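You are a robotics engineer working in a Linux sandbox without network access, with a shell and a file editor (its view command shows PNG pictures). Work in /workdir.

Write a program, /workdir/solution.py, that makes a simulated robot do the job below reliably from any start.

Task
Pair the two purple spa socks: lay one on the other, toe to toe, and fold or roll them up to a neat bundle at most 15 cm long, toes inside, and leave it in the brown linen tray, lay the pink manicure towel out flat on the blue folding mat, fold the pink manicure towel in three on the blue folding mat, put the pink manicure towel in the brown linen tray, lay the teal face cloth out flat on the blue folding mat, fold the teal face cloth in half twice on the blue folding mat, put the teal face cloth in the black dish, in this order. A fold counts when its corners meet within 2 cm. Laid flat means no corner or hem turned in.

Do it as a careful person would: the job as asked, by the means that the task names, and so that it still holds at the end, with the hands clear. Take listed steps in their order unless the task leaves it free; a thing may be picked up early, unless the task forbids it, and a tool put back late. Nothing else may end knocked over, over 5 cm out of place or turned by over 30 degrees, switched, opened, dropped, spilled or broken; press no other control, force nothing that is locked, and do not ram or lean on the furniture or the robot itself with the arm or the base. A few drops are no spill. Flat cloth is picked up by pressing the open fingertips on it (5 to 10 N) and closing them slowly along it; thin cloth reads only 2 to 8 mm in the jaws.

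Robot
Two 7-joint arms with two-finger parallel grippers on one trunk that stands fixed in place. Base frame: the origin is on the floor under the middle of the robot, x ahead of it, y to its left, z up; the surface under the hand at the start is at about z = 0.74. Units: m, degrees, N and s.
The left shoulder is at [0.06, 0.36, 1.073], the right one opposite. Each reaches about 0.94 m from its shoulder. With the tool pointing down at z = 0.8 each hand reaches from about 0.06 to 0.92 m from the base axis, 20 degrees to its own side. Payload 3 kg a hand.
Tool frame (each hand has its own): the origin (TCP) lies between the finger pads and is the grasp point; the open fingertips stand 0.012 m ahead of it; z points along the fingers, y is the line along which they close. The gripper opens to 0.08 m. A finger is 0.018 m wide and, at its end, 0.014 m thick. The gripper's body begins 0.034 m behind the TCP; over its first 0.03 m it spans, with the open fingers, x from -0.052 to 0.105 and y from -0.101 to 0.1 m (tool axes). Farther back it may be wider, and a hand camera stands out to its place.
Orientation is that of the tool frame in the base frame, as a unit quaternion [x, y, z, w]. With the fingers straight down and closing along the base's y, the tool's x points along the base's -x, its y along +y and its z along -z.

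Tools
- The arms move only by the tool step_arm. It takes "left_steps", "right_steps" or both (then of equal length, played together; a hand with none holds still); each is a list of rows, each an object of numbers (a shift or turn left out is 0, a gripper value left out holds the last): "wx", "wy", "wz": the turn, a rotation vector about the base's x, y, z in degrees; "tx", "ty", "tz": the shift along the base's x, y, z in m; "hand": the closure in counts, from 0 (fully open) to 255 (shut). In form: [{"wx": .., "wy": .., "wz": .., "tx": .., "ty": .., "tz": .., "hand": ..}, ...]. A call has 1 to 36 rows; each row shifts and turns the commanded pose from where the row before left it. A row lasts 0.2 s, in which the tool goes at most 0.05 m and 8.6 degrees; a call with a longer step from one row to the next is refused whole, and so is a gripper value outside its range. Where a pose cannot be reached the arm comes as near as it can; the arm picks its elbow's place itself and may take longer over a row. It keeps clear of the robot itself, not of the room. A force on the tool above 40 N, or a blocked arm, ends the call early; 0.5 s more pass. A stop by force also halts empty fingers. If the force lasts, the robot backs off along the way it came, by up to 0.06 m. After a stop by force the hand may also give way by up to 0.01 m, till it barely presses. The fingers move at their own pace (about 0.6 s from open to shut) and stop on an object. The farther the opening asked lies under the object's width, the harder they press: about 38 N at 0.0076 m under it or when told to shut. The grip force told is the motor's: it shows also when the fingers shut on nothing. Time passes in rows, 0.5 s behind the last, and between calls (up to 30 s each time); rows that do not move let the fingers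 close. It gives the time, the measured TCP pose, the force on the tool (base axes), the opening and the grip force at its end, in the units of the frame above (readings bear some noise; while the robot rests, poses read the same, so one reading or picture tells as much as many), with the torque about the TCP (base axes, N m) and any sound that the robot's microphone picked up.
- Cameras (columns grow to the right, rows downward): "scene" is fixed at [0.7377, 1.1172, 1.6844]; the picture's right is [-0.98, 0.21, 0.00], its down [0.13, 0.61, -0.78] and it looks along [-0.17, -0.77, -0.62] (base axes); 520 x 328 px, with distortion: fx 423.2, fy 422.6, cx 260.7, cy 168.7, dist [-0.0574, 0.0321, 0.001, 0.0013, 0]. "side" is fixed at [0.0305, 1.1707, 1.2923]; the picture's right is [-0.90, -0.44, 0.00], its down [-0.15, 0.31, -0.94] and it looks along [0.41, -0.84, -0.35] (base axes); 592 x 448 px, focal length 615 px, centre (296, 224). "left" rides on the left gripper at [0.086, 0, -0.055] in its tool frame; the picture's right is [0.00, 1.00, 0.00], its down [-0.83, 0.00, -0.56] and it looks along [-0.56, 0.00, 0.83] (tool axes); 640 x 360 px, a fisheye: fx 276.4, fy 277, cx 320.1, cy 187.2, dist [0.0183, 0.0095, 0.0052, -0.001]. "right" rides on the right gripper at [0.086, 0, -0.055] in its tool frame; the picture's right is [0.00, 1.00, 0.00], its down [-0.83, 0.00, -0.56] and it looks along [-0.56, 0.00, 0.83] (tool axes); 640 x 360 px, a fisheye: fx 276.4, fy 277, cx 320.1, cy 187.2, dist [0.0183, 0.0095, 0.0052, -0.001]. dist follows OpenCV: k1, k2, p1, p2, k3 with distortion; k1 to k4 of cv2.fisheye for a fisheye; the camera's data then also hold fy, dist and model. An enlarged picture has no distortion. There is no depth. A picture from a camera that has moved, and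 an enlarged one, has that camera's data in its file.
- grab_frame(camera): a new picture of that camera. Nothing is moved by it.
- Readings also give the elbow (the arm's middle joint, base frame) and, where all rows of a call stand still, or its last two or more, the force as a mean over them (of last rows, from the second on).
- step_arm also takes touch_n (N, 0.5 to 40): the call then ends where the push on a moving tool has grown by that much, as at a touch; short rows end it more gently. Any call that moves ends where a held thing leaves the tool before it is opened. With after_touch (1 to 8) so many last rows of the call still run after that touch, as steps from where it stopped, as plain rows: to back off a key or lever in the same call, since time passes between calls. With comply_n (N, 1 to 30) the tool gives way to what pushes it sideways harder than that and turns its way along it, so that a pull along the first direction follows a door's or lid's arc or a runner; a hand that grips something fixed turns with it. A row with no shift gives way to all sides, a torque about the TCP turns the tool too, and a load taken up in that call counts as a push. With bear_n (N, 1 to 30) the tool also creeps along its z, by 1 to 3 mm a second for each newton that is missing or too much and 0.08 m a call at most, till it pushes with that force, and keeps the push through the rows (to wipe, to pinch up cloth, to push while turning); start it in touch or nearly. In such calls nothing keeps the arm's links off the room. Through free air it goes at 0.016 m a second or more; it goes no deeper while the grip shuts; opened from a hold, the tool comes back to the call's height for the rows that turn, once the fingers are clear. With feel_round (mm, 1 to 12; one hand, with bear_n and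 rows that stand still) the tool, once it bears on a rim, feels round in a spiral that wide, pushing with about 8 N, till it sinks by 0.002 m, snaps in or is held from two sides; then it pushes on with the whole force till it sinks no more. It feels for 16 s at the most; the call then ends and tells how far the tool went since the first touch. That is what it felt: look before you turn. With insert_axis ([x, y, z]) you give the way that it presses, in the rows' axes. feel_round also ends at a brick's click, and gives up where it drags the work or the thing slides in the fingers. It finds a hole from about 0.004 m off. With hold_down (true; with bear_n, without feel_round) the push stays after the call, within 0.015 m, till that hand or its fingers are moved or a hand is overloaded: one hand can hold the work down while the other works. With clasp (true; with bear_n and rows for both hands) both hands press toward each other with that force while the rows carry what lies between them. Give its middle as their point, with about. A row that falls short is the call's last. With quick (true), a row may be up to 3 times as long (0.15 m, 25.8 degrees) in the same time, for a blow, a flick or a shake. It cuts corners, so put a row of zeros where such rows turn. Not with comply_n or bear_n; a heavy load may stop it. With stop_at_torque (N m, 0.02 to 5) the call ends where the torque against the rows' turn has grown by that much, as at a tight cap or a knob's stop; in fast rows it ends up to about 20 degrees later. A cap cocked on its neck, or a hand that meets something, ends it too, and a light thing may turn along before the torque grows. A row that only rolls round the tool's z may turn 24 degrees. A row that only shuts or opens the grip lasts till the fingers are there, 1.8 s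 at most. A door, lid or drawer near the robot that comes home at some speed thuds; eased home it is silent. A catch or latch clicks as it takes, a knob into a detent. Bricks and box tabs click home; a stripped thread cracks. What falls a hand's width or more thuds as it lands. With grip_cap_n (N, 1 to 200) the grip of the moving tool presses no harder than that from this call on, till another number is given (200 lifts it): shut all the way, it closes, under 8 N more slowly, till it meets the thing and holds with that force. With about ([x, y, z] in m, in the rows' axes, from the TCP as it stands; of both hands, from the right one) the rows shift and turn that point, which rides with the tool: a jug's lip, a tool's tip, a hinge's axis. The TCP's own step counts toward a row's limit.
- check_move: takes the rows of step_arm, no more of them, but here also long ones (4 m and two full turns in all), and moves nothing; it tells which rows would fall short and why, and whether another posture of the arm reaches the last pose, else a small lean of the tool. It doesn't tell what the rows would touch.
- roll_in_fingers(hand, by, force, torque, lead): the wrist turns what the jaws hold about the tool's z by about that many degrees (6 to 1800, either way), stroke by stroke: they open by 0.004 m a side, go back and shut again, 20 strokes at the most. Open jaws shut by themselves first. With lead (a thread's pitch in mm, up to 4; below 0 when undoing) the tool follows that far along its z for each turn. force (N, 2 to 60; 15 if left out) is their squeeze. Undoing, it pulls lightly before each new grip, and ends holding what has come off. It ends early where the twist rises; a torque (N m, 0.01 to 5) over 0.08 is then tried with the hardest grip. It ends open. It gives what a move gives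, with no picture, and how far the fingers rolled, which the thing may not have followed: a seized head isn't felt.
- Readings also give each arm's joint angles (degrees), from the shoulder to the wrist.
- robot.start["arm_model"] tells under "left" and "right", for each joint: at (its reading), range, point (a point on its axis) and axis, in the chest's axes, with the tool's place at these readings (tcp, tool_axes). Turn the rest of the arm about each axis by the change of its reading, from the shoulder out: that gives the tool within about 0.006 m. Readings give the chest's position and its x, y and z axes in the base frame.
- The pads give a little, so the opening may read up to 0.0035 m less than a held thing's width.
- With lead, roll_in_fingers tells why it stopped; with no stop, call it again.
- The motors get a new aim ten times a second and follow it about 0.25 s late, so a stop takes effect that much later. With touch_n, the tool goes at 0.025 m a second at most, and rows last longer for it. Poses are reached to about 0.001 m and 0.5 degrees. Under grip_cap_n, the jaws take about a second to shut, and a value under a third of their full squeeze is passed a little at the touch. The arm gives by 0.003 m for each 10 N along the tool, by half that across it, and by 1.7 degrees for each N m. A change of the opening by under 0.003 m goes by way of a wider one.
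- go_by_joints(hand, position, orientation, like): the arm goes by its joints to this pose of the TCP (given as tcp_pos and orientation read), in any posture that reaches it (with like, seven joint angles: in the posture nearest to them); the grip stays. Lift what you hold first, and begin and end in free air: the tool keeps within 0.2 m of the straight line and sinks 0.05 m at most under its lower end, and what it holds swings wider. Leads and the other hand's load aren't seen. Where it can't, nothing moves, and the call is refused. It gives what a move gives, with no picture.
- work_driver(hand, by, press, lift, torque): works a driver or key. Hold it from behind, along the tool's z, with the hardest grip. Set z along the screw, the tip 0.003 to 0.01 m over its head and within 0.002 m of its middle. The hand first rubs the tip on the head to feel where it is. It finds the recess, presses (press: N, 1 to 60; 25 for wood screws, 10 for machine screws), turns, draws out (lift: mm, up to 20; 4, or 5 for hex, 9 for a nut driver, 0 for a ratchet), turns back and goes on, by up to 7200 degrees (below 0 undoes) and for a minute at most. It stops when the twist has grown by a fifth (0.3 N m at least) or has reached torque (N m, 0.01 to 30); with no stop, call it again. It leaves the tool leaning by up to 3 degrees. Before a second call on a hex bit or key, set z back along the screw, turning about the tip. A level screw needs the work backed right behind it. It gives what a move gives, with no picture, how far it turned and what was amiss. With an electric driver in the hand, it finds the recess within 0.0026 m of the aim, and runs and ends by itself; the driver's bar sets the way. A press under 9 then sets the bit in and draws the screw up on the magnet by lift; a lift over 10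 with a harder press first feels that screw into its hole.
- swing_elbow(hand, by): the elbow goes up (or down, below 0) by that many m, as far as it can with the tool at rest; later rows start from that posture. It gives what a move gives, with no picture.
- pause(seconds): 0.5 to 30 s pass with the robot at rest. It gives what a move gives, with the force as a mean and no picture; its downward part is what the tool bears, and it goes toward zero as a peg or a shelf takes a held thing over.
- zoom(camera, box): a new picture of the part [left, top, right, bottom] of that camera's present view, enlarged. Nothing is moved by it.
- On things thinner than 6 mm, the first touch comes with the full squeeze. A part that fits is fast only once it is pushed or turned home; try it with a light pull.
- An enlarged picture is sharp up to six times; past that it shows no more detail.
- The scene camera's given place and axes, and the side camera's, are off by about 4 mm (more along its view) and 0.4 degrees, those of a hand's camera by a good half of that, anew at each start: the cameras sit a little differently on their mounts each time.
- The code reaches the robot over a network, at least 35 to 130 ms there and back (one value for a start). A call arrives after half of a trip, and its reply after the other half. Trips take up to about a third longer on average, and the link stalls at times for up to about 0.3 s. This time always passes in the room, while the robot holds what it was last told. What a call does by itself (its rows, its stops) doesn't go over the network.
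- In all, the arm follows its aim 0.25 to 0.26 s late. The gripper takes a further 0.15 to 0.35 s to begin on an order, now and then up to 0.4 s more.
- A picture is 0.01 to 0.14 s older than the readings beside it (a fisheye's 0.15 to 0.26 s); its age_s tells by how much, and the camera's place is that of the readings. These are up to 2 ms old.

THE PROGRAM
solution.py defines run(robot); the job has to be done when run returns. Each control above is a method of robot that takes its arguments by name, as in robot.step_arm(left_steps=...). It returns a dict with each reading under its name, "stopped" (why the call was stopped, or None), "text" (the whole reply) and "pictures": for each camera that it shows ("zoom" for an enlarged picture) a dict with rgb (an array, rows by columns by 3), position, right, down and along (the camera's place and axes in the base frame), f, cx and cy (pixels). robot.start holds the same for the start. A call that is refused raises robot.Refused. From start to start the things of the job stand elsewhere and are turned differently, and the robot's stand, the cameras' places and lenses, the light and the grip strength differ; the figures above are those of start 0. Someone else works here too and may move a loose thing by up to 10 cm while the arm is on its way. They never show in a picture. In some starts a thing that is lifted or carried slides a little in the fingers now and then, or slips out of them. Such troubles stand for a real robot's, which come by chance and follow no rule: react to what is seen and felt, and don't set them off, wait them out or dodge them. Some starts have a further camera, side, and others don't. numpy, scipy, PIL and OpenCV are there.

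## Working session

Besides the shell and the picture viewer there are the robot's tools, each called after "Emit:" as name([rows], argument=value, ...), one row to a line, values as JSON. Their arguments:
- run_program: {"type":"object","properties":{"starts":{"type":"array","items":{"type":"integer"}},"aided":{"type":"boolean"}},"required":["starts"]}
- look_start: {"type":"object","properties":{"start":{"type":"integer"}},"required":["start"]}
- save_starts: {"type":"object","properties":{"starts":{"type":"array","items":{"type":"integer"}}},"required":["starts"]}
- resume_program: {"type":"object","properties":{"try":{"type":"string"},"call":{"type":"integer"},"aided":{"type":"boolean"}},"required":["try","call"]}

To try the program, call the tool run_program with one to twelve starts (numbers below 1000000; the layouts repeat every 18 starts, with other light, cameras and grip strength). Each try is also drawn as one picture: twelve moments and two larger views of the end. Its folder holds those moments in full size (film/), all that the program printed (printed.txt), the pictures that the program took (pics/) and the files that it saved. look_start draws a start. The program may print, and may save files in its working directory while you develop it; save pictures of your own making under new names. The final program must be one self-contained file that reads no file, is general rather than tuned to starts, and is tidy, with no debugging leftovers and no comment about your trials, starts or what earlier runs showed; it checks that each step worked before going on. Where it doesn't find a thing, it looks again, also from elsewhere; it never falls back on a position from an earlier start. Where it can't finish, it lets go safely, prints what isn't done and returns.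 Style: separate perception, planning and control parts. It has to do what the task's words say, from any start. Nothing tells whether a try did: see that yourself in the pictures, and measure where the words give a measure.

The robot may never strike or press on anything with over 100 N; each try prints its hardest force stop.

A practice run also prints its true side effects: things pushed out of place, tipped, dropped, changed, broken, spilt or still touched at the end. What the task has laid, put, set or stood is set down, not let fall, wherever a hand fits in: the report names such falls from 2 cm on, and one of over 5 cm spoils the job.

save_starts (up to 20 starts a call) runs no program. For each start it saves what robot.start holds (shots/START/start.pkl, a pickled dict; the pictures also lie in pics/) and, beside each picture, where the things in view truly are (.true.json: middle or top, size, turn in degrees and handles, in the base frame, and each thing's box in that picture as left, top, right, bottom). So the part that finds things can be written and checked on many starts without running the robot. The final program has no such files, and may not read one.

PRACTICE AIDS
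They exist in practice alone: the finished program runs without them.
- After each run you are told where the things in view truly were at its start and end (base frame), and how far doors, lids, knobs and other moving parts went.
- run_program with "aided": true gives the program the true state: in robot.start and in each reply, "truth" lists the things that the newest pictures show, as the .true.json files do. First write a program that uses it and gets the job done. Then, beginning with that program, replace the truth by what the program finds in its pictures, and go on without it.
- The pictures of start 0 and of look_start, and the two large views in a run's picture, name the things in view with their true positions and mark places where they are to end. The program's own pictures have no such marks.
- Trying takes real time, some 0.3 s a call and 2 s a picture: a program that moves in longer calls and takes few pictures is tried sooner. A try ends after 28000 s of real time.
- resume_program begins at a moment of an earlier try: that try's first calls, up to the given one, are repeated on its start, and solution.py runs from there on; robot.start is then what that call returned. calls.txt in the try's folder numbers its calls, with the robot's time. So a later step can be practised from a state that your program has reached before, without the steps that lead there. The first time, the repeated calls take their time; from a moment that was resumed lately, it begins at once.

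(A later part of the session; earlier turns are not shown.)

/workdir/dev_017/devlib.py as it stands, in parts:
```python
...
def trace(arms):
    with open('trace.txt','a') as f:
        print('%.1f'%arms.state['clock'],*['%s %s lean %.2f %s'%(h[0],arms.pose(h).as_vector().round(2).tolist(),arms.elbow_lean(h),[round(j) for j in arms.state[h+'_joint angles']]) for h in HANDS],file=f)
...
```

```bash
cd /workdir/dev; for r in 017 018; do echo $r twisted $(cat ../runs/${r}_*/log.txt | grep -c twisted) blocked $(cat ../runs/${r}_*/log.txt | grep -c blocked); done; python3 - <<'E'
import glob,re
for run in sorted(glob.glob('/workdir/runs/018_*')):
    L=open(run+'/log.txt').read().split('\n'); T=[l for l in open(run+'/trace.txt')]; last=-99
    for i,l in enumerate(L):
        if 'CYCLE' in l: mode=l.split()[-1]
        if 'blocked' in l or 'passed its limit' in l:
            t=float(re.match(r'\[(\d+)',l)[1])
            if t-last<6: continue
            last=t; nxt=next((x.split()[-1] for x in L[i:] if ' pic ' in x and 'teal' in x),'')
            prev=[x for x in L[max(0,i-3):i] if 'pinch' in x or 'laying' in x]
            tr=min(T,key=lambda x:abs(float(x.split()[0])-t)); P=re.findall(r'\[([^\]]*)\] lean (\S+)',tr)
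            print(run[-2:],mode,int(t),re.search(r'row \d+ \(\w',l)[0],'FORCE' if 'limit' in l else re.search(r'blocked ?(\([^)]*\))?',l)[1],nxt[5:],(prev[-1].split('] ',1)[1][:24] if prev else ''),[[round(float(v),2) if abs(float(v))<2 else round(float(v)) for v in p[0].split(',')]+[p[1]] for p in P])
E
```

```text
017 twisted 58 blocked 6
018 twisted 64 blocked 19
54 C0 924 row 5 (l FORCE fold  [[0.41, 0.12, 0.76, -87, 2, 3, '0.02'], [0.42, -0.11, 0.76, 93, 2, -3, '0.00']]
55 C0 289 row 3 (r (forearm on the other arm) spread  [[0.36, 0.13, 0.76, -41, 18, -4, '0.06'], [0.51, -0.0, 0.78, 139, 18, 8, '0.03']]
55 C0 311 row 4 (l (hand on something outside) spread  [[0.36, 0.12, 0.76, -42, 18, -4, '0.09'], [0.5, -0.0, 0.76, 138, 18, 8, '0.02']]
55 B1 938 row 6 (r (forearm on the other arm) spread  [[0.36, 0.16, 0.77, -49, 15, -8, '0.05'], [0.5, 0.01, 0.76, 130, 15, 2, '0.01']]
55 B1 959 row 1 (r (forearm on the other arm) spread pinch {'left': (0.7613,  [[0.35, 0.15, 0.76, -48, 14, -7, '0.04'], [0.48, -0.01, 0.76, 131, 15, 0.26, '0.00']]
59 A1 347 row 4 (r None spread  [[0.49, 0.04, 0.76, -102, 10, -3, '0.09'], [0.45, -0.15, 0.78, 77, 10, 3, '0.00']]
59 B1 1065 row 1 (r None spread pinch {'left': (0.76, 0. [[0.36, 0.16, 0.76, -57, 12, -3, '0.03'], [0.48, -0.04, 0.76, 122, 12, 0.9, '0.01']]
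59 B1 1088 row 1 (l (arm near the other arm) spread pinch {'left': (0.7593,  [[0.35, 0.15, 0.76, -55, 13, -2, '0.03'], [0.47, -0.04, 0.76, 125, 12, 0.67, '0.00']]
64 A1 1178 row 3 (r (forearm on the other arm) spread  [[0.52, 0.03, 0.76, -108, 16, -8, '0.01'], [0.47, -0.13, 0.77, 71, 16, 8, '0.09']]
64 A1 1291 row 4 (l (forearm on the other arm) spread  [[0.52, 0.02, 0.77, -108, 14, -7, '0.03'], [0.46, -0.14, 0.76, 71, 14, 8, '0.03']]
64 A1 1339 row 4 (r None spread  [[0.44, 0.05, 0.76, -82, 10, -0.55, '0.06'], [0.47, -0.14, 0.76, 97, 10, 6, '0.02']]
67 B0 252 row 12 (l (arm near the other arm) spread laying 0.171 -90 [1. 0.] [[0.54, 0.08, 0.79, -90, 16, 3, '0.02'], [0.54, -0.09, 0.79, 90, 17, -3, '0.06']]
69 A1 81 row 1 (l (arm near the other arm) spread laying 0.157 -90 [1. 0.] [[0.63, 0.08, 0.79, -90, 20, 18, '0.03'], [0.63, -0.08, 0.79, 90, 20, -18, '0.04']]
69 A1 106 row 6 (l FORCE spread  [[0.41, 0.12, 0.76, -82, 3, 0.35, '0.01'], [0.45, -0.11, 0.76, 98, 3, -0.1, '0.00']]
70 C1 362 row 5 (r None spread pinch {'left': (0.7637,  [[0.54, 0.02, 0.87, -117, 18, 0.59, '0.00'], [0.47, -0.11, 0.87, 63, 18, -5, '0.21']]
```

```bash
cd /workdir/dev; ls; wc -l p0_head.py devlib.py p1_perception.py p2_planning.py p3_control.py p4_job.py; cat build.sh; cat p0_head.py devlib.py
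```

```text
base0.py
build.sh
cam.py
devlib.py
e1.py
e10.py
e2.py
e3.py
e4.py
e5.py
e6.py
e7.py
e8.py
e9.py
elook.py
lib.py
mock.py
mock2.py
mont.py
old_p1.py
old_p2.py
old_p3.py
old_p4.py
p0_head.py
p1_perception.py
p2_planning.py
p3_control.py
p4_job.py
r12.py
r13.py
r14.py
r15.py
r7.py
r8.py
r9.py
rows.py
t1.py
t10.py
t11.py
t12.py
t13.py
t14.py
t15.py
t16.py
t17.py
t18.py
t19.py
t2.py
t20.py
t21.py
t22.py
t23.py
t24.py
t25.py
t26.py
t27.py
t28.py
t29.py
t3.py
t30.py
t31.py
t32.py
t33.py
t4.py
t5.py
t6.py
t7.py
t8.py
t9.py
ticket
vc.py
vflat.py
vg.py
    67 p0_head.py
    57 devlib.py
   600 p1_perception.py
   502 p2_planning.py
   372 p3_control.py
   476 p4_job.py
  2074 total
#!/bin/bash
cd /workdir/dev; cat p0_head.py devlib.py p1_perception.py p2_planning.py p3_control.py $(ls p4_job.py 2>/dev/null) "$@" > ../solution.py; python3 -m py_compile ../solution.py && date
"""Pairs and bundles two socks, and flattens, folds and stows a towel and a face cloth.

The file has four parts: perception (pictures to shapes on the table), planning (shapes to
grips and paths), control (grips and paths to robot calls) and the job that ties them together.
Lengths are in metres and angles in degrees, in the base frame.
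"""
from contextlib import suppress
from dataclasses import dataclass, replace
from functools import cached_property
from itertools import combinations

import cv2
import numpy as np
from scipy.spatial.transform import Rotation

cv2.setNumThreads(1)

HANDS = ("left", "right")
SIDE = {"left": 1.0, "right": -1.0}
OTHER = {"left": "right", "right": "left"}
SHOULDER = {"left": np.array([0.06, 0.36, 1.073]), "right": np.array([0.06, -0.36, 1.073])}
X, Y = np.array([1.0, 0.0]), np.array([0.0, 1.0])
TABLE_Z = 0.74
MAT_Z = 0.743
FINGERTIP = 0.012           # how far the fingertips stand ahead of the TCP
FULL_OPENING = 0.08
CAMERA_IN_TOOL = np.array([0.086, 0.0, -0.055])
CAMERA_AXES_IN_TOOL = np.array([[0.0, 1.0, 0.0], [-0.8274, 0.0, -0.5617], [-0.5617, 0.0, 0.8274]])


def unit(v):
    v = np.asarray(v, float)
    return v / (np.linalg.norm(v) + 1e-12)


def dist(a, b):
    return float(np.linalg.norm(np.asarray(a, float) - np.asarray(b, float)))


def heading(v):
    return float(np.degrees(np.arctan2(v[1], v[0])))


def direction(angle):
    return np.array([np.cos(np.radians(angle)), np.sin(np.radians(angle))])


def perp(v):
    return np.array([-v[1], v[0]])


def turned(v, angle):
    return v * np.cos(np.radians(angle)) + perp(v) * np.sin(np.radians(angle))


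def cross(a, b):
    return a[..., 0] * b[..., 1] - a[..., 1] * b[..., 0]


def wrap(angle, middle=0.0, period=360.0):
    return (angle - middle + period / 2) % period - period / 2 + middle


def at(xy, z):
    return np.array([xy[0], xy[1], z], float)


import os, time, pickle, traceback
_D={'n':0,'arms':None,'t0':time.time()}
def note(*a):
    ar=_D['arms']
    with open('log.txt','a') as f:
        print('[%.0f|%.0fs]'%(ar.state['clock'] if ar else 0,time.time()-_D['t0']),*a,file=f)
def keep(tag,rgb):
    _D['n']+=1; cv2.imwrite('m%03d_%s.png'%(_D['n'],tag),np.ascontiguousarray(rgb[...,::-1])); note('pic',_D['n'],tag)
def dump(tag,obj):
    _D['d']=_D.get('d',0)+1; _D['lastd']=_D['d']
    pickle.dump(obj,open('d%03d_%s.pkl'%(_D['d'],tag),'wb'))
def startno():
    import re
    return int(re.findall(r'start(\d+)',os.getcwd())[-1])
def spy(cam,P,rad,tag=None):
    ar=_D['arms']; P=np.array(P,float)
    if cam not in _D: _D[cam]=ar.robot.grab_frame(camera=cam)['pictures'][cam]
    c=_D[cam]; u,v=project(c,P); a=c['f']*rad/dist(P,c['position']); H,W=c['rgb'].shape[:2]
    try: keep(tag or cam,ar.robot.zoom(camera=cam,box=[int(max(0,u-a)),int(max(0,v-a)),int(min(W,u+a)),int(min(H,v+a))])['pictures']['zoom']['rgb'])
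    except Exception as e: note('spy failed',e)
def truth(name):
    return [t for t in (_D['arms'].state.get('truth') or []) if name in t['name']]
np.set_printoptions(precision=4,suppress=True,linewidth=200)
def heat(h,lo,hi):
    im=cv2.applyColorMap(np.uint8(np.clip((np.nan_to_num(h,nan=lo)-lo)/(hi-lo),0,1)*255),cv2.COLORMAP_TURBO)[...,::-1].copy(); im[np.isnan(h)]=0; return im
def draw_cloth(cloth,corners=(),marks=()):
    im=cloth.rgb.copy(); g=cloth.shape.grid
    for c in corners:
        p=tuple(int(v) for v in g.to_cell(c.point)); cv2.circle(im,p,3,(255,255,0),1)
        cv2.putText(im,'%d/%d/%d'%(100*c.likeness,c.angle,1000*(c.height-MAT_Z)),(p[0]-25,p[1]-6),0,0.42,(255,255,255),1)
    for m in marks: cv2.circle(im,tuple(int(v) for v in g.to_cell(m[:2])),7,(0,255,0),2)
    h=cv2.resize(heat(cloth.heights,0.74,0.78),None,fx=1/3,fy=1/3,interpolation=cv2.INTER_AREA); im[:h.shape[0],:h.shape[1]][h.any(2)]=h[h.any(2)]
    return im
def ticket():
    import fcntl
    with open('/workdir/dev/ticket','r+') as f:
        fcntl.flock(f,fcntl.LOCK_EX); n=int(f.read() or 0); f.seek(0); f.write(str(n+1)); return n
V={}
def trace(arms):
    with open('trace.txt','a') as f:
        print('%.1f'%arms.state['clock'],*['%s %s lean %.2f %s'%(h[0],arms.pose(h).as_vector().round(2).tolist(),arms.elbow_lean(h),[round(j) for j in arms.state[h+'_joint angles']]) for h in HANDS],file=f)
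def true_corners(thing):
    return [np.array(t['corners']) for t in (_D.get('truth') or []) if t['name'][:12]==thing.name[:12] and 'corners' in t]
def report(thing,cloths):
    c=cloths[0]; im=draw_cloth(c); T=true_corners(thing)
    if not T and 'truth' in _D['arms'].robot.start:
        _D['truth']=_D['arms'].robot.grab_frame(camera=nearer_hand(c.shape.centre+Y*0.22)).get('truth'); T=true_corners(thing); note('truth by wide')
    for k,C in enumerate(T):
        for i,p in enumerate(C):
            q=c.eye[:2]+(p[:2]-c.eye[:2])*(c.eye[2]-c.z)/(c.eye[2]-p[2]); cv2.circle(im,tuple(int(v) for v in c.shape.grid.to_cell(q)),3,[(255,255,0),(255,0,0),(0,0,255),(255,255,255)][i if len(T)==1 else 3*k],-1)
    keep(thing.colour+'_'+_D.pop('tag','look'),im); _D['T']=T; note('dump',_D['lastd'])
    note('TRUE',thing.colour,[C.round(4).tolist() for C in T])
def tag(t): _D['tag']=t
def spread_of(C):
    C=np.array(C)[:,:2]; return round(float(np.linalg.norm(C[:,None]-C[None],axis=2).max()),4)
```

```bash
cd /workdir/dev; cat p2_planning.py
```

```text
# ======================================================================== planning

ROW_TIME = 0.2
LONGEST_STRETCH = 0.695
SHORTEST_STRETCH = 0.255
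NARROWEST_SPAN = 0.165      # between the two hands
TRAVEL_Z = 0.87             # the hands pass over everything on the table at this height
LAYER = 0.0035              # one thickness of cloth
FLOOR_Z = TABLE_Z + 0.004   # the inside of the tray and of the dish
YAW_MIDDLE = {"left": -75.0, "right": 75.0}     # the middle of each wrist's range


@dataclass(frozen=True, eq=False)
class Pose:
    """A hand's place. Yaw is where its back faces (the camera is on the opposite side) and
    the jaws close across that; pitch swings the fingers that way and roll to the left of it."""
    position: np.ndarray
    yaw: float = 0.0
    pitch: float = 0.0
    roll: float = 0.0

    @property
    def rotation(self):
        return (Rotation.from_euler("ZYX", [self.yaw, -self.pitch, self.roll], degrees=True)
                * Rotation.from_quat([0, 1, 0, 0]))

    @staticmethod
    def of(position, rotation, hand):
        yaw, pitch, roll = (rotation * Rotation.from_quat([0, 1, 0, 0])).as_euler("ZYX", degrees=True)
        return Pose(position, wrap(yaw, YAW_MIDDLE[hand]), -pitch, roll)

    @property
    def xy(self):
        return self.position[:2]

    def shifted(self, by):
        return replace(self, position=self.position + by)

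    def raised(self, by):
        return self.shifted([0, 0, by])

    def at_height(self, z):
        return replace(self, position=at(self.position, z))

    def moved_to(self, xy, z=None):
        return replace(self, position=at(xy, self.position[2] if z is None else z))

    def rolled(self, way, by):
        """The pose with the fingers swung along the jaws' line, to the side that lies that way."""
        return replace(self, roll=self.roll + by * np.sign(perp(direction(self.yaw)) @ way))

    def as_vector(self):
        return np.r_[self.position, self.yaw, self.pitch, self.roll]

    def towards(self, other, share):
        v = self.as_vector() + share * (other.as_vector() - self.as_vector())
        return Pose(v[:3], *v[3:])


def interpolate(paths, step, turn=8.2):
    """Cut the hands' paths into equally many rows that keep to the step limits."""
    count = max(len(path) for path in paths.values())
    ways = {hand: np.array([p.as_vector() for p in path + path[-1:] * (count - len(path))])
            for hand, path in paths.items()}
    effort = np.full(count - 1, 1e-6)
    for way in ways.values():
        legs = np.diff(way, axis=0)
        effort = np.maximum.reduce([effort, np.linalg.norm(legs[:, :3], axis=1) / step,
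                                    np.linalg.norm(legs[:, 3:], axis=1) / turn])
    run = np.r_[0, np.cumsum(effort)]
    marks = np.linspace(0, run[-1], int(np.ceil(run[-1])) + 1)[1:]
    return {hand: [Pose(v[:3], *v[3:]) for v in np.array([np.interp(marks, run, column) for column in way.T]).T]
            for hand, way in ways.items()}


def rest_pose(hand):
    return Pose(np.array([0.42, 0.46 * SIDE[hand], 1.08]), -30 * SIDE[hand])


def stretch(hand, pose):
    """How far the wrist has to be from the shoulder for this pose."""
    along = pose.rotation.apply([0, 0, 1])
    flange = pose.position - 0.207 * along - SHOULDER[hand]
    axial = flange @ along
    return float(np.hypot(axial, np.linalg.norm(flange - axial * along) - 0.088))


def within_reach(hand, pose, low_roll=14.0):
    """The pose, with the fingers leaning away from the shoulder or towards it as far as it takes to
    reach it. Near the table they roll by low_roll at most; with 0 they keep their roll. A hand that
    leans away from the other one keeps most of that lean."""
    away, most_back = direction(heading(pose.position - SHOULDER[hand]) - pose.yaw), 6
    if stretch(hand, pose) < SHORTEST_STRETCH:
        away, most_back = -away, 6 if pose.pitch > 2 else 22
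        if not low_roll:
            away[0] = np.copysign(max(abs(away[0]), 0.5), away[0])
    most_pitch = max(pose.pitch, np.interp(pose.position[2], [0.78, TRAVEL_Z], [25, 50]))
    most_roll = max(abs(pose.roll), np.interp(pose.position[2], [0.78, TRAVEL_Z], [low_roll, 30]))
    for lean in np.arange(0, 48, 1.5):
        leaning = replace(pose, pitch=min(pose.pitch + max(lean * away[0], -most_back), most_pitch),
                          roll=float(np.clip(pose.roll + lean * away[1] * (low_roll > 0), -most_roll, most_roll)))
        if SHORTEST_STRETCH <= stretch(hand, leaning) <= LONGEST_STRETCH:
            break
    return leaning


def can_reach(hand, pose):
    return 0.215 < stretch(hand, pose) < LONGEST_STRETCH + 0.005


def clears_wall(pose, mat):
    """Whether the gripper's body keeps off the wall behind the table."""
    body = [(x, y, z) for x in (-0.052, 0.105) for y in (-0.101, 0.101) for z in (-0.034, -0.12)]
    return (pose.position + pose.rotation.apply(body))[:, 0].max() < mat.centre[0] + WALL_BEHIND_MAT - 0.01


def hover(poses, height=0.06):
    return {hand: within_reach(hand, pose.raised(height)) for hand, pose in poses.items()}


def view_poses(hand, target, height, baseline=0.10):
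    """Two poses side by side from which a hand's camera looks down on a place past its fingers."""
    for back in np.arange(0, 0.5, 0.02):
        tilted = Pose(np.zeros(3), 0.0, np.degrees(np.arctan2(back, height)) - 22)
        camera = at(target - X * back, TABLE_Z + height) - tilted.rotation.apply(CAMERA_IN_TOOL)
        poses = [replace(tilted, position=camera + [0, y * SIDE[hand], 0]) for y in (baseline, 0)]
        if all(stretch(hand, pose) <= LONGEST_STRETCH for pose in poses):
            break
    return poses


def nearer_hand(xy):
    return "left" if xy[1] > 0 else "right"


def yaw_for_closing(hand, closing, turn=0.0):
    """The yaw at which the jaws close along a direction, with room for the wrist to turn by that much."""
    return wrap(heading(closing) + 90, (0.8 if abs(turn) > 60 else 0.5) * YAW_MIDDLE[hand] - turn / 2, 180)


@dataclass(frozen=True, eq=False)
class Grip:
    """Where to pinch. The inner finger stays at point while the outer one, which starts an opening
    away in the direction outward, gathers the cloth against it; in an even grip they meet half way.
    Scoop leans the outer finger lower."""
    point: np.ndarray
    outward: np.ndarray
    height: float
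    opening: float
    scoop: float = 0.0
    even: bool = False
    dig: float = 0.0  # DEV

    @property
    def held(self):
        """Where the cloth is held once the jaws are shut."""
        return self.point + self.outward * self.opening / 2 * self.even

    @staticmethod
    def at_edge(edge, outward, height, opening, scoop=3.0):
        """The grip whose outer finger comes down just outside a point of an edge."""
        return Grip(edge - outward * (opening - 0.005), outward, height, opening, scoop)

    def pose(self, hand, yaw, pitch=0.0):
        place = at(self.point + self.outward * self.opening / 2, self.height + FINGERTIP + 0.006)
        poses = [within_reach(hand, Pose(place, yaw, pitch).rolled(-self.outward, scoop), 0.0)
                 for scoop in (self.scoop, 0.0, 4.0, -4.0)]
        return next((pose for pose in poses if can_reach(hand, pose)), poses[0])

    def pose_for(self, hand, turn=0.0):
        if self.even:
            return self.pose(hand, wrap(heading(self.outward) + 90, YAW_MIDDLE[hand] - turn / 2))
        return self.pose(hand, yaw_for_closing(hand, self.outward, turn))


def corner_grip(cloth, corner, outward, opening):
    """The grip nearest a corner that has cloth all the way from the inner finger to the outer one."""
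    steps = np.arange(-0.09, 0.091, 0.002)
    offsets = np.array(np.meshgrid(steps, steps)).reshape(2, -1).T
    middles = corner.on_map + offsets[np.argsort(np.linalg.norm(offsets, axis=1))]
    spots = [outward * a + perp(outward) * b
             for a in (-opening / 2 - 0.009, 0, opening / 2 - 0.008) for b in (-0.009, 0.009)]
    middle = middles[np.argmax(sum(cloth.shape.grid.sample(cloth.shape.mask, middles + spot) for spot in spots))]
    heights = [cloth.height_near(middle + outward * a * (opening / 2 + 0.007)) for a in (-1, 0, 1)]
    point = cloth.true_place(middle, np.median(heights)) - outward * opening / 2
    scoop = float(np.interp(heights[0] - heights[2], [0.003, 0.018], [0, 8]))
    return Grip(point, outward, max(np.median(heights), MAT_Z + LAYER), opening, scoop)


def hem_grips(cloth, a, b):
    """The grips at two corners, both gathering from the hem between them."""
    across = perp(unit(b.point - a.point))
    outward = -across * np.sign(across @ (cloth.shape.middle - a.point))
    return [corner_grip(cloth, corner, outward, 0.055) for corner in (a, b)]


def middle_grip(cloth, outward):
    """A grip on the top layer in the middle of a cloth."""
    top = cloth.height_near(cloth.shape.middle, 0.02)
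    return Grip(cloth.true_place(cloth.shape.middle, top) - outward * 0.02, outward, top, 0.045)


def hem_pulls(outline, way, by):
    """Where to press on the hem that faces that way, and how to draw it outward by that much."""
    a, b, c, d = outline.facing(way)
    outward, inset = unit(a + b - c - d), unit(b - a) * 0.03
    return {Grip(point - outward * 0.05, outward, MAT_Z + LAYER, 0.02): outward * by for point in (a + inset, b - inset)}


def trail(end, way, hang, surface, drag=0.03):
    """Places of a hand that lays a hanging cloth down so that it trails behind, moving that way."""
    return [at(end - way * (hang + drag + 0.02), surface + hang + 0.04),
            at(end - way * (hang + drag - 0.035), surface + hang - 0.03),
            at(end - way * (0.03 + drag), surface + 0.052),
            at(end, surface + FINGERTIP + 0.028)]


def fold_arc(hand, start, end):
    """Poses that carry an edge up and over, low enough not to drag the part that stays."""
    width = dist(start.position, end.position)
    return [within_reach(hand, start.towards(end, share).raised(rise * width), 6.0)
            for share, rise in ((0.06, 0.09), (0.25, 0.23), (0.5, 0.33), (0.75, 0.25), (0.94, 0.09), (1.0, 0.0))]


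def outward_lean(yaw, span):
    """How far two hands that stand back to back must lean apart to keep the arms clear."""
    return max(22 * min(1.0, abs(wrap(yaw + 90, 0, 180)) / 60), float(np.interp(span, [0.145, 0.235], [22, 0])))


def hand_pair(middle, span, yaw, way=X, roll=0.0):
    """Both hands back to back; yaw is the heading from the left hand to the right one."""
    half, lean = at(direction(yaw), 0) * span / 2, outward_lean(yaw, span)
    return {"left": within_reach("left", Pose(middle - half, yaw, lean).rolled(way, roll)),
            "right": within_reach("right", Pose(middle + half, yaw + 180, lean).rolled(way, roll))}


def single_options(grip):
    """The ways to take a grip with one hand, as grips and poses, the nearer hand first."""
    nearer = nearer_hand(grip.point)
    return [({hand: grip}, {hand: grip.pose_for(hand)}) for hand in (nearer, OTHER[nearer])]


def pair_options(first, second):
    """The ways to share two grips between the hands, as grips and poses, the easier way first."""
    options = []
    for left, right in ((first, second), (second, first)):
        yaw = wrap(heading(right.point - left.point), -90)
        lean = outward_lean(yaw, dist(left.point, right.point))
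        poses = {"left": left.pose("left", yaw, lean), "right": right.pose("right", yaw + 180, lean)}
        is_roomy = abs(yaw + 90) < 128 and dist(left.point, right.point) > NARROWEST_SPAN
        if is_roomy and all(can_reach(hand, pose) for hand, pose in poses.items()):
            effort = max(abs(stretch(hand, Pose(p.position, p.yaw, lean)) - 0.45) for hand, p in poses.items())
            options.append((effort + abs(yaw + 90) / 300, {"left": left, "right": right}, poses))
    return [option[1:] for option in sorted(options, key=lambda option: option[0])]


def pinched(grips, poses):
    """Where the hands may get to as they pinch, with a margin towards one another."""
    middle = np.mean([pose.xy for pose in poses.values()], 0)
    return {hand: within_reach(hand, pose.moved_to(grips[hand].held + unit(middle - pose.xy) * 0.01, MAT_Z + FINGERTIP))
            for hand, pose in poses.items()}


def by_hand(stages):
    """A list of poses for both hands as a path for each."""
    return {hand: [stage[hand] for stage in stages] for hand in stages[0]}


def sock_swing(hand, start, end, anchor, bulge):
    """Poses that lift one end of a sock while the other stays at anchor, swing it out towards bulge so
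    that the heel comes down on that side, and lay it at end."""
    lift, length = 0.22, dist(start.xy, anchor)
    slack = min(0.99, (length - lift + 0.025) / length)
    stops = ((start, slack, lift, 0.3, 0), (end, slack, lift, 1, 0.096), (end, 0.84, 0.08, 1, 0.12), (end, 0.96, 0.035, 1, 0.042))
    return [within_reach(hand, start.towards(end, done).moved_to(anchor + (over.xy - anchor) * share + bulge * out,
                                                                   TABLE_Z + FINGERTIP + height))
            for over, share, height, done, out in stops] + [within_reach(hand, end, 6.0)]


def rate_corner(corner):
    """How good a corner is to lift the cloth by."""
    return corner.likeness + 0.2 * (corner.angle < 110) - 4 * max(0, corner.point[0] - 0.74)


def rate_hems(shape, corners, linen):
    """Pairs of corners within reach of both hands, with the chance that they lie on one hem. On a cloth that
    is half open the hems lie straight, so two corners whose edges do not aim at each other are opposite ones."""
    cells = shape.points[::50]
    unaimed = np.interp(shape.area / linen.area, [0.46, 0.52], [0.4, 0.05])
    rated = []
    for a, b in combinations(corners, 2):
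        span = b.point - a.point
        length = np.linalg.norm(span)
        if not 0.16 < length < linen.length + 0.02 or max(a.point[0], b.point[0]) > 0.76:
            continue
        aim_a, aim_b = (np.exp(-(min(abs(turn_between(edge, towards)) for edge in corner.edges) / 16) ** 2)
                        for corner, towards in ((a, span), (b, -span)))
        both = a.likeness * b.likeness * (unaimed + (1 - unaimed) * (aim_a + aim_b) / 2)
        one = max(a.likeness * aim_a, b.likeness * aim_b) * min(1.0, length / linen.width) ** 2
        straight = aim_a * aim_b * min(1.0, length / linen.width) ** 2
        one_sided = np.clip(abs(np.mean(cross(span, cells - a.on_map) > 0) - 0.5) / 0.3 - 0.5, 0.05, 1)
        easy_to_lay = 1.4 if length > linen.width + 0.04 else 1.0
        rated.append(((both + 0.22 * one + 0.03 * straight) * one_sided * easy_to_lay, a, b))
    return rated


def place_on_mat(mat, linen):
    """Where to lay a cloth: well on the mat, and as far from the shoulders and the tray as that allows."""
    slack = np.array([mat.width - linen.width, mat.length - linen.length]) / 2 - 0.027
    return mat.centre + np.clip(np.array([0.55, linen.length / 2 - 0.13]) - mat.centre, -slack, slack)


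def laying_options(linen, place, middle, yaw, span, side, bite):
    """Ways for two hands that hold a hem to lay the cloth out at place, the best first: the direction
    in which they move, the stages that swing them round, and those that lay it down."""
    by_short_hem = linen.length > linen.width > span
    size = linen.length if by_short_hem else linen.width
    hang = size - bite + 0.008
    across = sorted((-180, 0), key=lambda goal: abs(goal - yaw))
    goals = across + [-90] if by_short_hem else [-90] + across * (linen.length == linen.width)
    for goal in goals:
        way = perp(direction(goal)) * side
        stops = trail(place + way * (hang - size / 2 + 0.01), way, hang, MAT_Z, 0.025)
        swing = [hand_pair(middle + (stops[0] - middle) * share, span - 0.006, yaw + (goal - yaw) * share)
                 for share in (0.2, 0.4, 0.6, 0.8, 1.0)]
        laying = [hand_pair(stop, span - 0.003, goal, way, roll) for stop, roll in zip(stops[1:], (0, 0, 18))]
        yield way, swing, laying


@dataclass(frozen=True, eq=False)
class Fold:
    """The side that faces way is laid over that share of the cloth."""
    way: np.ndarray
    share: float
    layers: int             # how many the flap has; a flap of one layer takes both hands
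    top: float              # how far over the mat the fingertips let go of it
    beyond: tuple = (0, 0)  # where its two corners are to lie, from the exact places: further on,
    aside: float = 0.0      # and to the left of the way
    lead: float = 0.0       # how much further the hands go, as the flap falls back a little
    spread: tuple = (0, 0)  # how far apart the layers' corners lie even then, along the way and aside

    def goals(self, outline):
        """Where the two corners of the flap are to lie."""
        a, b, c, d = outline.facing(self.way)
        exact = np.array([a + (d - a) * self.share, b + (c - b) * self.share])
        return exact + np.outer(self.beyond, unit(c + d - a - b)) + unit(b - a) * self.aside

    def errors(self, ends, goals, outline):
        """How far each corner of the flap lies from its goal: further on, and aside. Lower layers that show
        beyond the flap count rather than the goal, since the whole cloth may have slid. Aside the flap is
        taken as a whole; of a double one, only the first end has corners of the cloth."""
        aside = unit(goals[1] - goals[0])
        errors = (ends - goals) @ np.c_[perp(aside), aside]
        if self.share == 1:
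            inside = (outline.facing(self.way)[[3, 2]] - ends) @ perp(aside)
            errors[:, 0] = np.where(inside > 0.006, -inside - self.beyond, errors[:, 0])
        errors[:, 1] = errors[:, 1].mean() if self.layers == 1 else errors[0, 1]
        return errors

    def gap(self, errors):
        """How far apart corners that should meet may be with these errors."""
        return np.linalg.norm(np.abs(errors) + self.spread, axis=1).max()

    def mendable(self, errors):
        """The part of the errors that drawing the flap undoes. Pushed back, or drawn aside
        if it is double, it would take the layers under it along."""
        return np.c_[np.minimum(errors[:, 0], 0), errors[:, 1] * (self.layers == 1)]

    def lanes(self, ends, inset):
        """The points between two ends at which the hands work."""
        step = unit(ends[1] - ends[0]) * inset
        return [ends[0] + step, ends[1] - step] if self.layers == 1 else [ends.mean(0)]

    def moves(self, outline):
        """Each grip, with the place to which its point goes."""
        corners = outline.facing(self.way)
        outward, moves = unit(corners[:2].sum(0) - corners[2:].sum(0)), {}
        for edge, goal in zip(self.lanes(corners[:2], 0.016), self.lanes(self.goals(outline), 0.016)):
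            grip = Grip.at_edge(edge, outward, MAT_Z + LAYER + 0.0115 * (self.layers - 1), 0.045, 3.0 * self.layers)
            moves[grip] = goal + outward * (dist(edge, grip.point) - self.lead)
        return moves

    def nudges(self, ends, errors):
        """Where to press on a flap whose corners lie at ends and how to draw it to undo these errors, and by
        how much a hand that does so alone has to turn."""
        aside = unit(ends[1] - ends[0])
        grips = [Grip(lane - perp(aside) * 0.02, -perp(aside), MAT_Z + 0.6 * self.top, 0.05) for lane in self.lanes(ends, 0.025)]
        pulls = -errors * [1.1, 1.25] @ np.array([perp(aside), aside])
        if len(grips) == 1:
            return {grips[0]: pulls.mean(0)}, heading([dist(*ends), errors[0, 0] - errors[1, 0]])
        return dict(zip(grips, pulls)), 0.0

    def sides_after(self, outline):
        """The lengths that the outline's sides should have after the fold, beginning with the fold line."""
        return Outline(outline.facing(self.way), 0).sides * np.array([1, 1 - self.share / 2] * 2)

    def misfit(self, before, after):
        """How far the outline after the fold is from what it should be."""
        return max(np.abs(Outline(after.facing(self.way), 0).sides - self.sides_after(before)).max(), after.stray)


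# The inner layer of a double fold takes the shorter way round and comes out ahead of the outer one,
# so the face cloth's first flap is laid a little aside and its second one a little short.
TOWEL_FOLDS = (Fold(Y, 2 / 3, 1, 0.013, beyond=(-0.006, -0.006), spread=(0.004, 0)), Fold(-Y, 1.0, 1, 0.023, lead=0.002))
FACE_CLOTH_FOLDS = (Fold(-X, 1.0, 1, 0.013, beyond=(-0.004, -0.004), aside=0.009, spread=(0.002, 0.008)),
                    Fold(Y, 1.0, 2, 0.028, beyond=(-0.007, -0.003), lead=-0.003, spread=(0.007, 0.001)))


@dataclass(frozen=True, eq=False)
class Tow:
    """How a folded cloth is towed into its container by one raised end. That is an open end, where the
    layers can slide back to where they were; gripping a folded edge would roll it."""
    container: Thing
    lead: np.ndarray    # the way that end faces on the mat
    scoop: float
    height: float       # of the fingertips over the mat on the way
    last_height: float  # and over the container's floor when they let go
    length: float       # how far behind the hand the cloth bears on the table
    beyond: float       # how much further the hand goes, as the cloth falls back
    corner: float = 0.0
    dig: float = 0.0

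    def grip(self, outline, lead):
        """The grip on the end that faces lead, and the way it really faces."""
        if self.corner:
            tip = max(outline.corners, key=lambda corner: corner @ lead)
            ahead = unit(tip - outline.middle)
            point = tip - ahead * self.corner - perp(ahead) * FULL_OPENING / 2
            return Grip(point, perp(ahead), MAT_Z + 0.012, FULL_OPENING, even=True), ahead
        a, b, c, d = outline.facing(lead)
        ahead = unit(a + b - c - d)
        return replace(Grip.at_edge((a + b) / 2, ahead, MAT_Z + 0.022, 0.06, self.scoop), dig=self.dig), ahead

    def berth(self, shape, mat):
        """Where the cloth is to lie in the container, the way it comes in, and the places it passes on its way there."""
        if self.container is TRAY:
            _, goal, way = tray_halves(shape)
            return goal, way, [goal - way * 0.16 + X * 0.02]
        if self.corner:
            way = turned(shape.side_towards(direction(-74 - 45))[0], 45)
        else:
            way = shape.side_towards(direction(-65))[0]
        gate = shape.centre - way * (0.125 if self.corner else 0.115)
        past_tray = np.maximum(gate + [-0.015, 0.10], mat.centre + [0.19, -0.11])
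        return shape.centre, way, [past_tray, gate]

    def approach(self, hand, start, outward, stops):
        """Poses that raise the end and tow it through some places, the hand turning as the cloth does."""
        first = start.moved_to(start.xy - outward * self.height / 3.5, MAT_Z + FINGERTIP + self.height)
        tail, poses = first.xy - outward * self.length, [first]
        for before, after in zip([first.xy] + stops, stops):
            for place in np.linspace(before, after, int(dist(before, after) / 0.04) + 2)[1:]:
                tail = place + unit(tail - place) * self.length
                poses.append(Pose(at(place, first.position[2]), first.yaw + turn_between(outward, place - tail)))
        return [within_reach(hand, pose, 6.0) for pose in poses]

    def landing(self, hand, end, way, yaw):
        """Poses that bring the held end in that way and lower it at end."""
        last = Pose(at(end + way * self.beyond, FLOOR_Z + FINGERTIP + self.last_height), yaw)
        lead_in = 0.03 if self.corner else 0.05
        return [within_reach(hand, pose, 6.0) for pose in (last.moved_to(last.xy - way * lead_in, MAT_Z + FINGERTIP + self.height), last)]


TOWEL_TOW = Tow(TRAY, X, 3.0, 0.075, 0.034, 0.14, 0.008)
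FACE_CLOTH_TOW = Tow(DISH, X, 8.0, 0.06, 0.026, 0.08, 0.013)


def sock_lane(hand, mat, base, shapes):
    """Where to lay out a sock: the place of its toe end, the way to trail it and the way its foot points."""
    if hand == "right":
        return mat.centre + Y * 0.15, Y, Y
    if base:
        way = unit(base.toe - base.cuff)
        beside = perp(way) * np.sign(perp(way) @ (mat.centre + [0.04, 0.38] - base.shape.middle))
        return base.toe - base.foot * 0.05 + beside * 0.135, way, base.foot
    taken = np.concatenate([shape.outline[:, 1] for shape in shapes])
    lanes = [mat.centre + offset for offset in ([-0.08, 0.36], [-0.08, 0.51], [-0.11, 0.18])]
    return max(lanes, key=lambda lane: min(np.abs(taken - lane[1]).min(), 0.09)), -X, -X


def tray_halves(tray):
    """The middles of the tray's near half and far half, and the way along them away from the mat."""
    outward, half = tray.side_towards(X)
    return tray.centre - outward * (half / 2 - 0.003), tray.centre + outward * (half / 2 - 0.011), tray.side_towards(-Y)[0]


def bundle_grip(cloth, outward):
    """A grip that reaches right through the bundle, over its last fold, which faces outward."""
    points = cloth.surface[:, :2]
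    middle = points.mean(0)
    edge = middle + outward * (np.percentile((points - middle) @ outward, 99) - 0.01)
    return Grip.at_edge(edge, outward, TABLE_Z + 0.025, FULL_OPENING)


def bundle_route(grip, tray, mat):
    """The hand that takes the bundle, where it brings it, and whether that is in the tray."""
    near, _, way = tray_halves(tray)
    if can_reach("right", grip.pose_for("right")) and grip.point[1] < mat.centre[1] + mat.length / 2:
        return "right", near - way * 0.06, True
    return "left", np.array([mat.centre[0] + 0.03, np.clip(0.0, mat.centre[1] - 0.1, mat.centre[1] + 0.1)]), False
```

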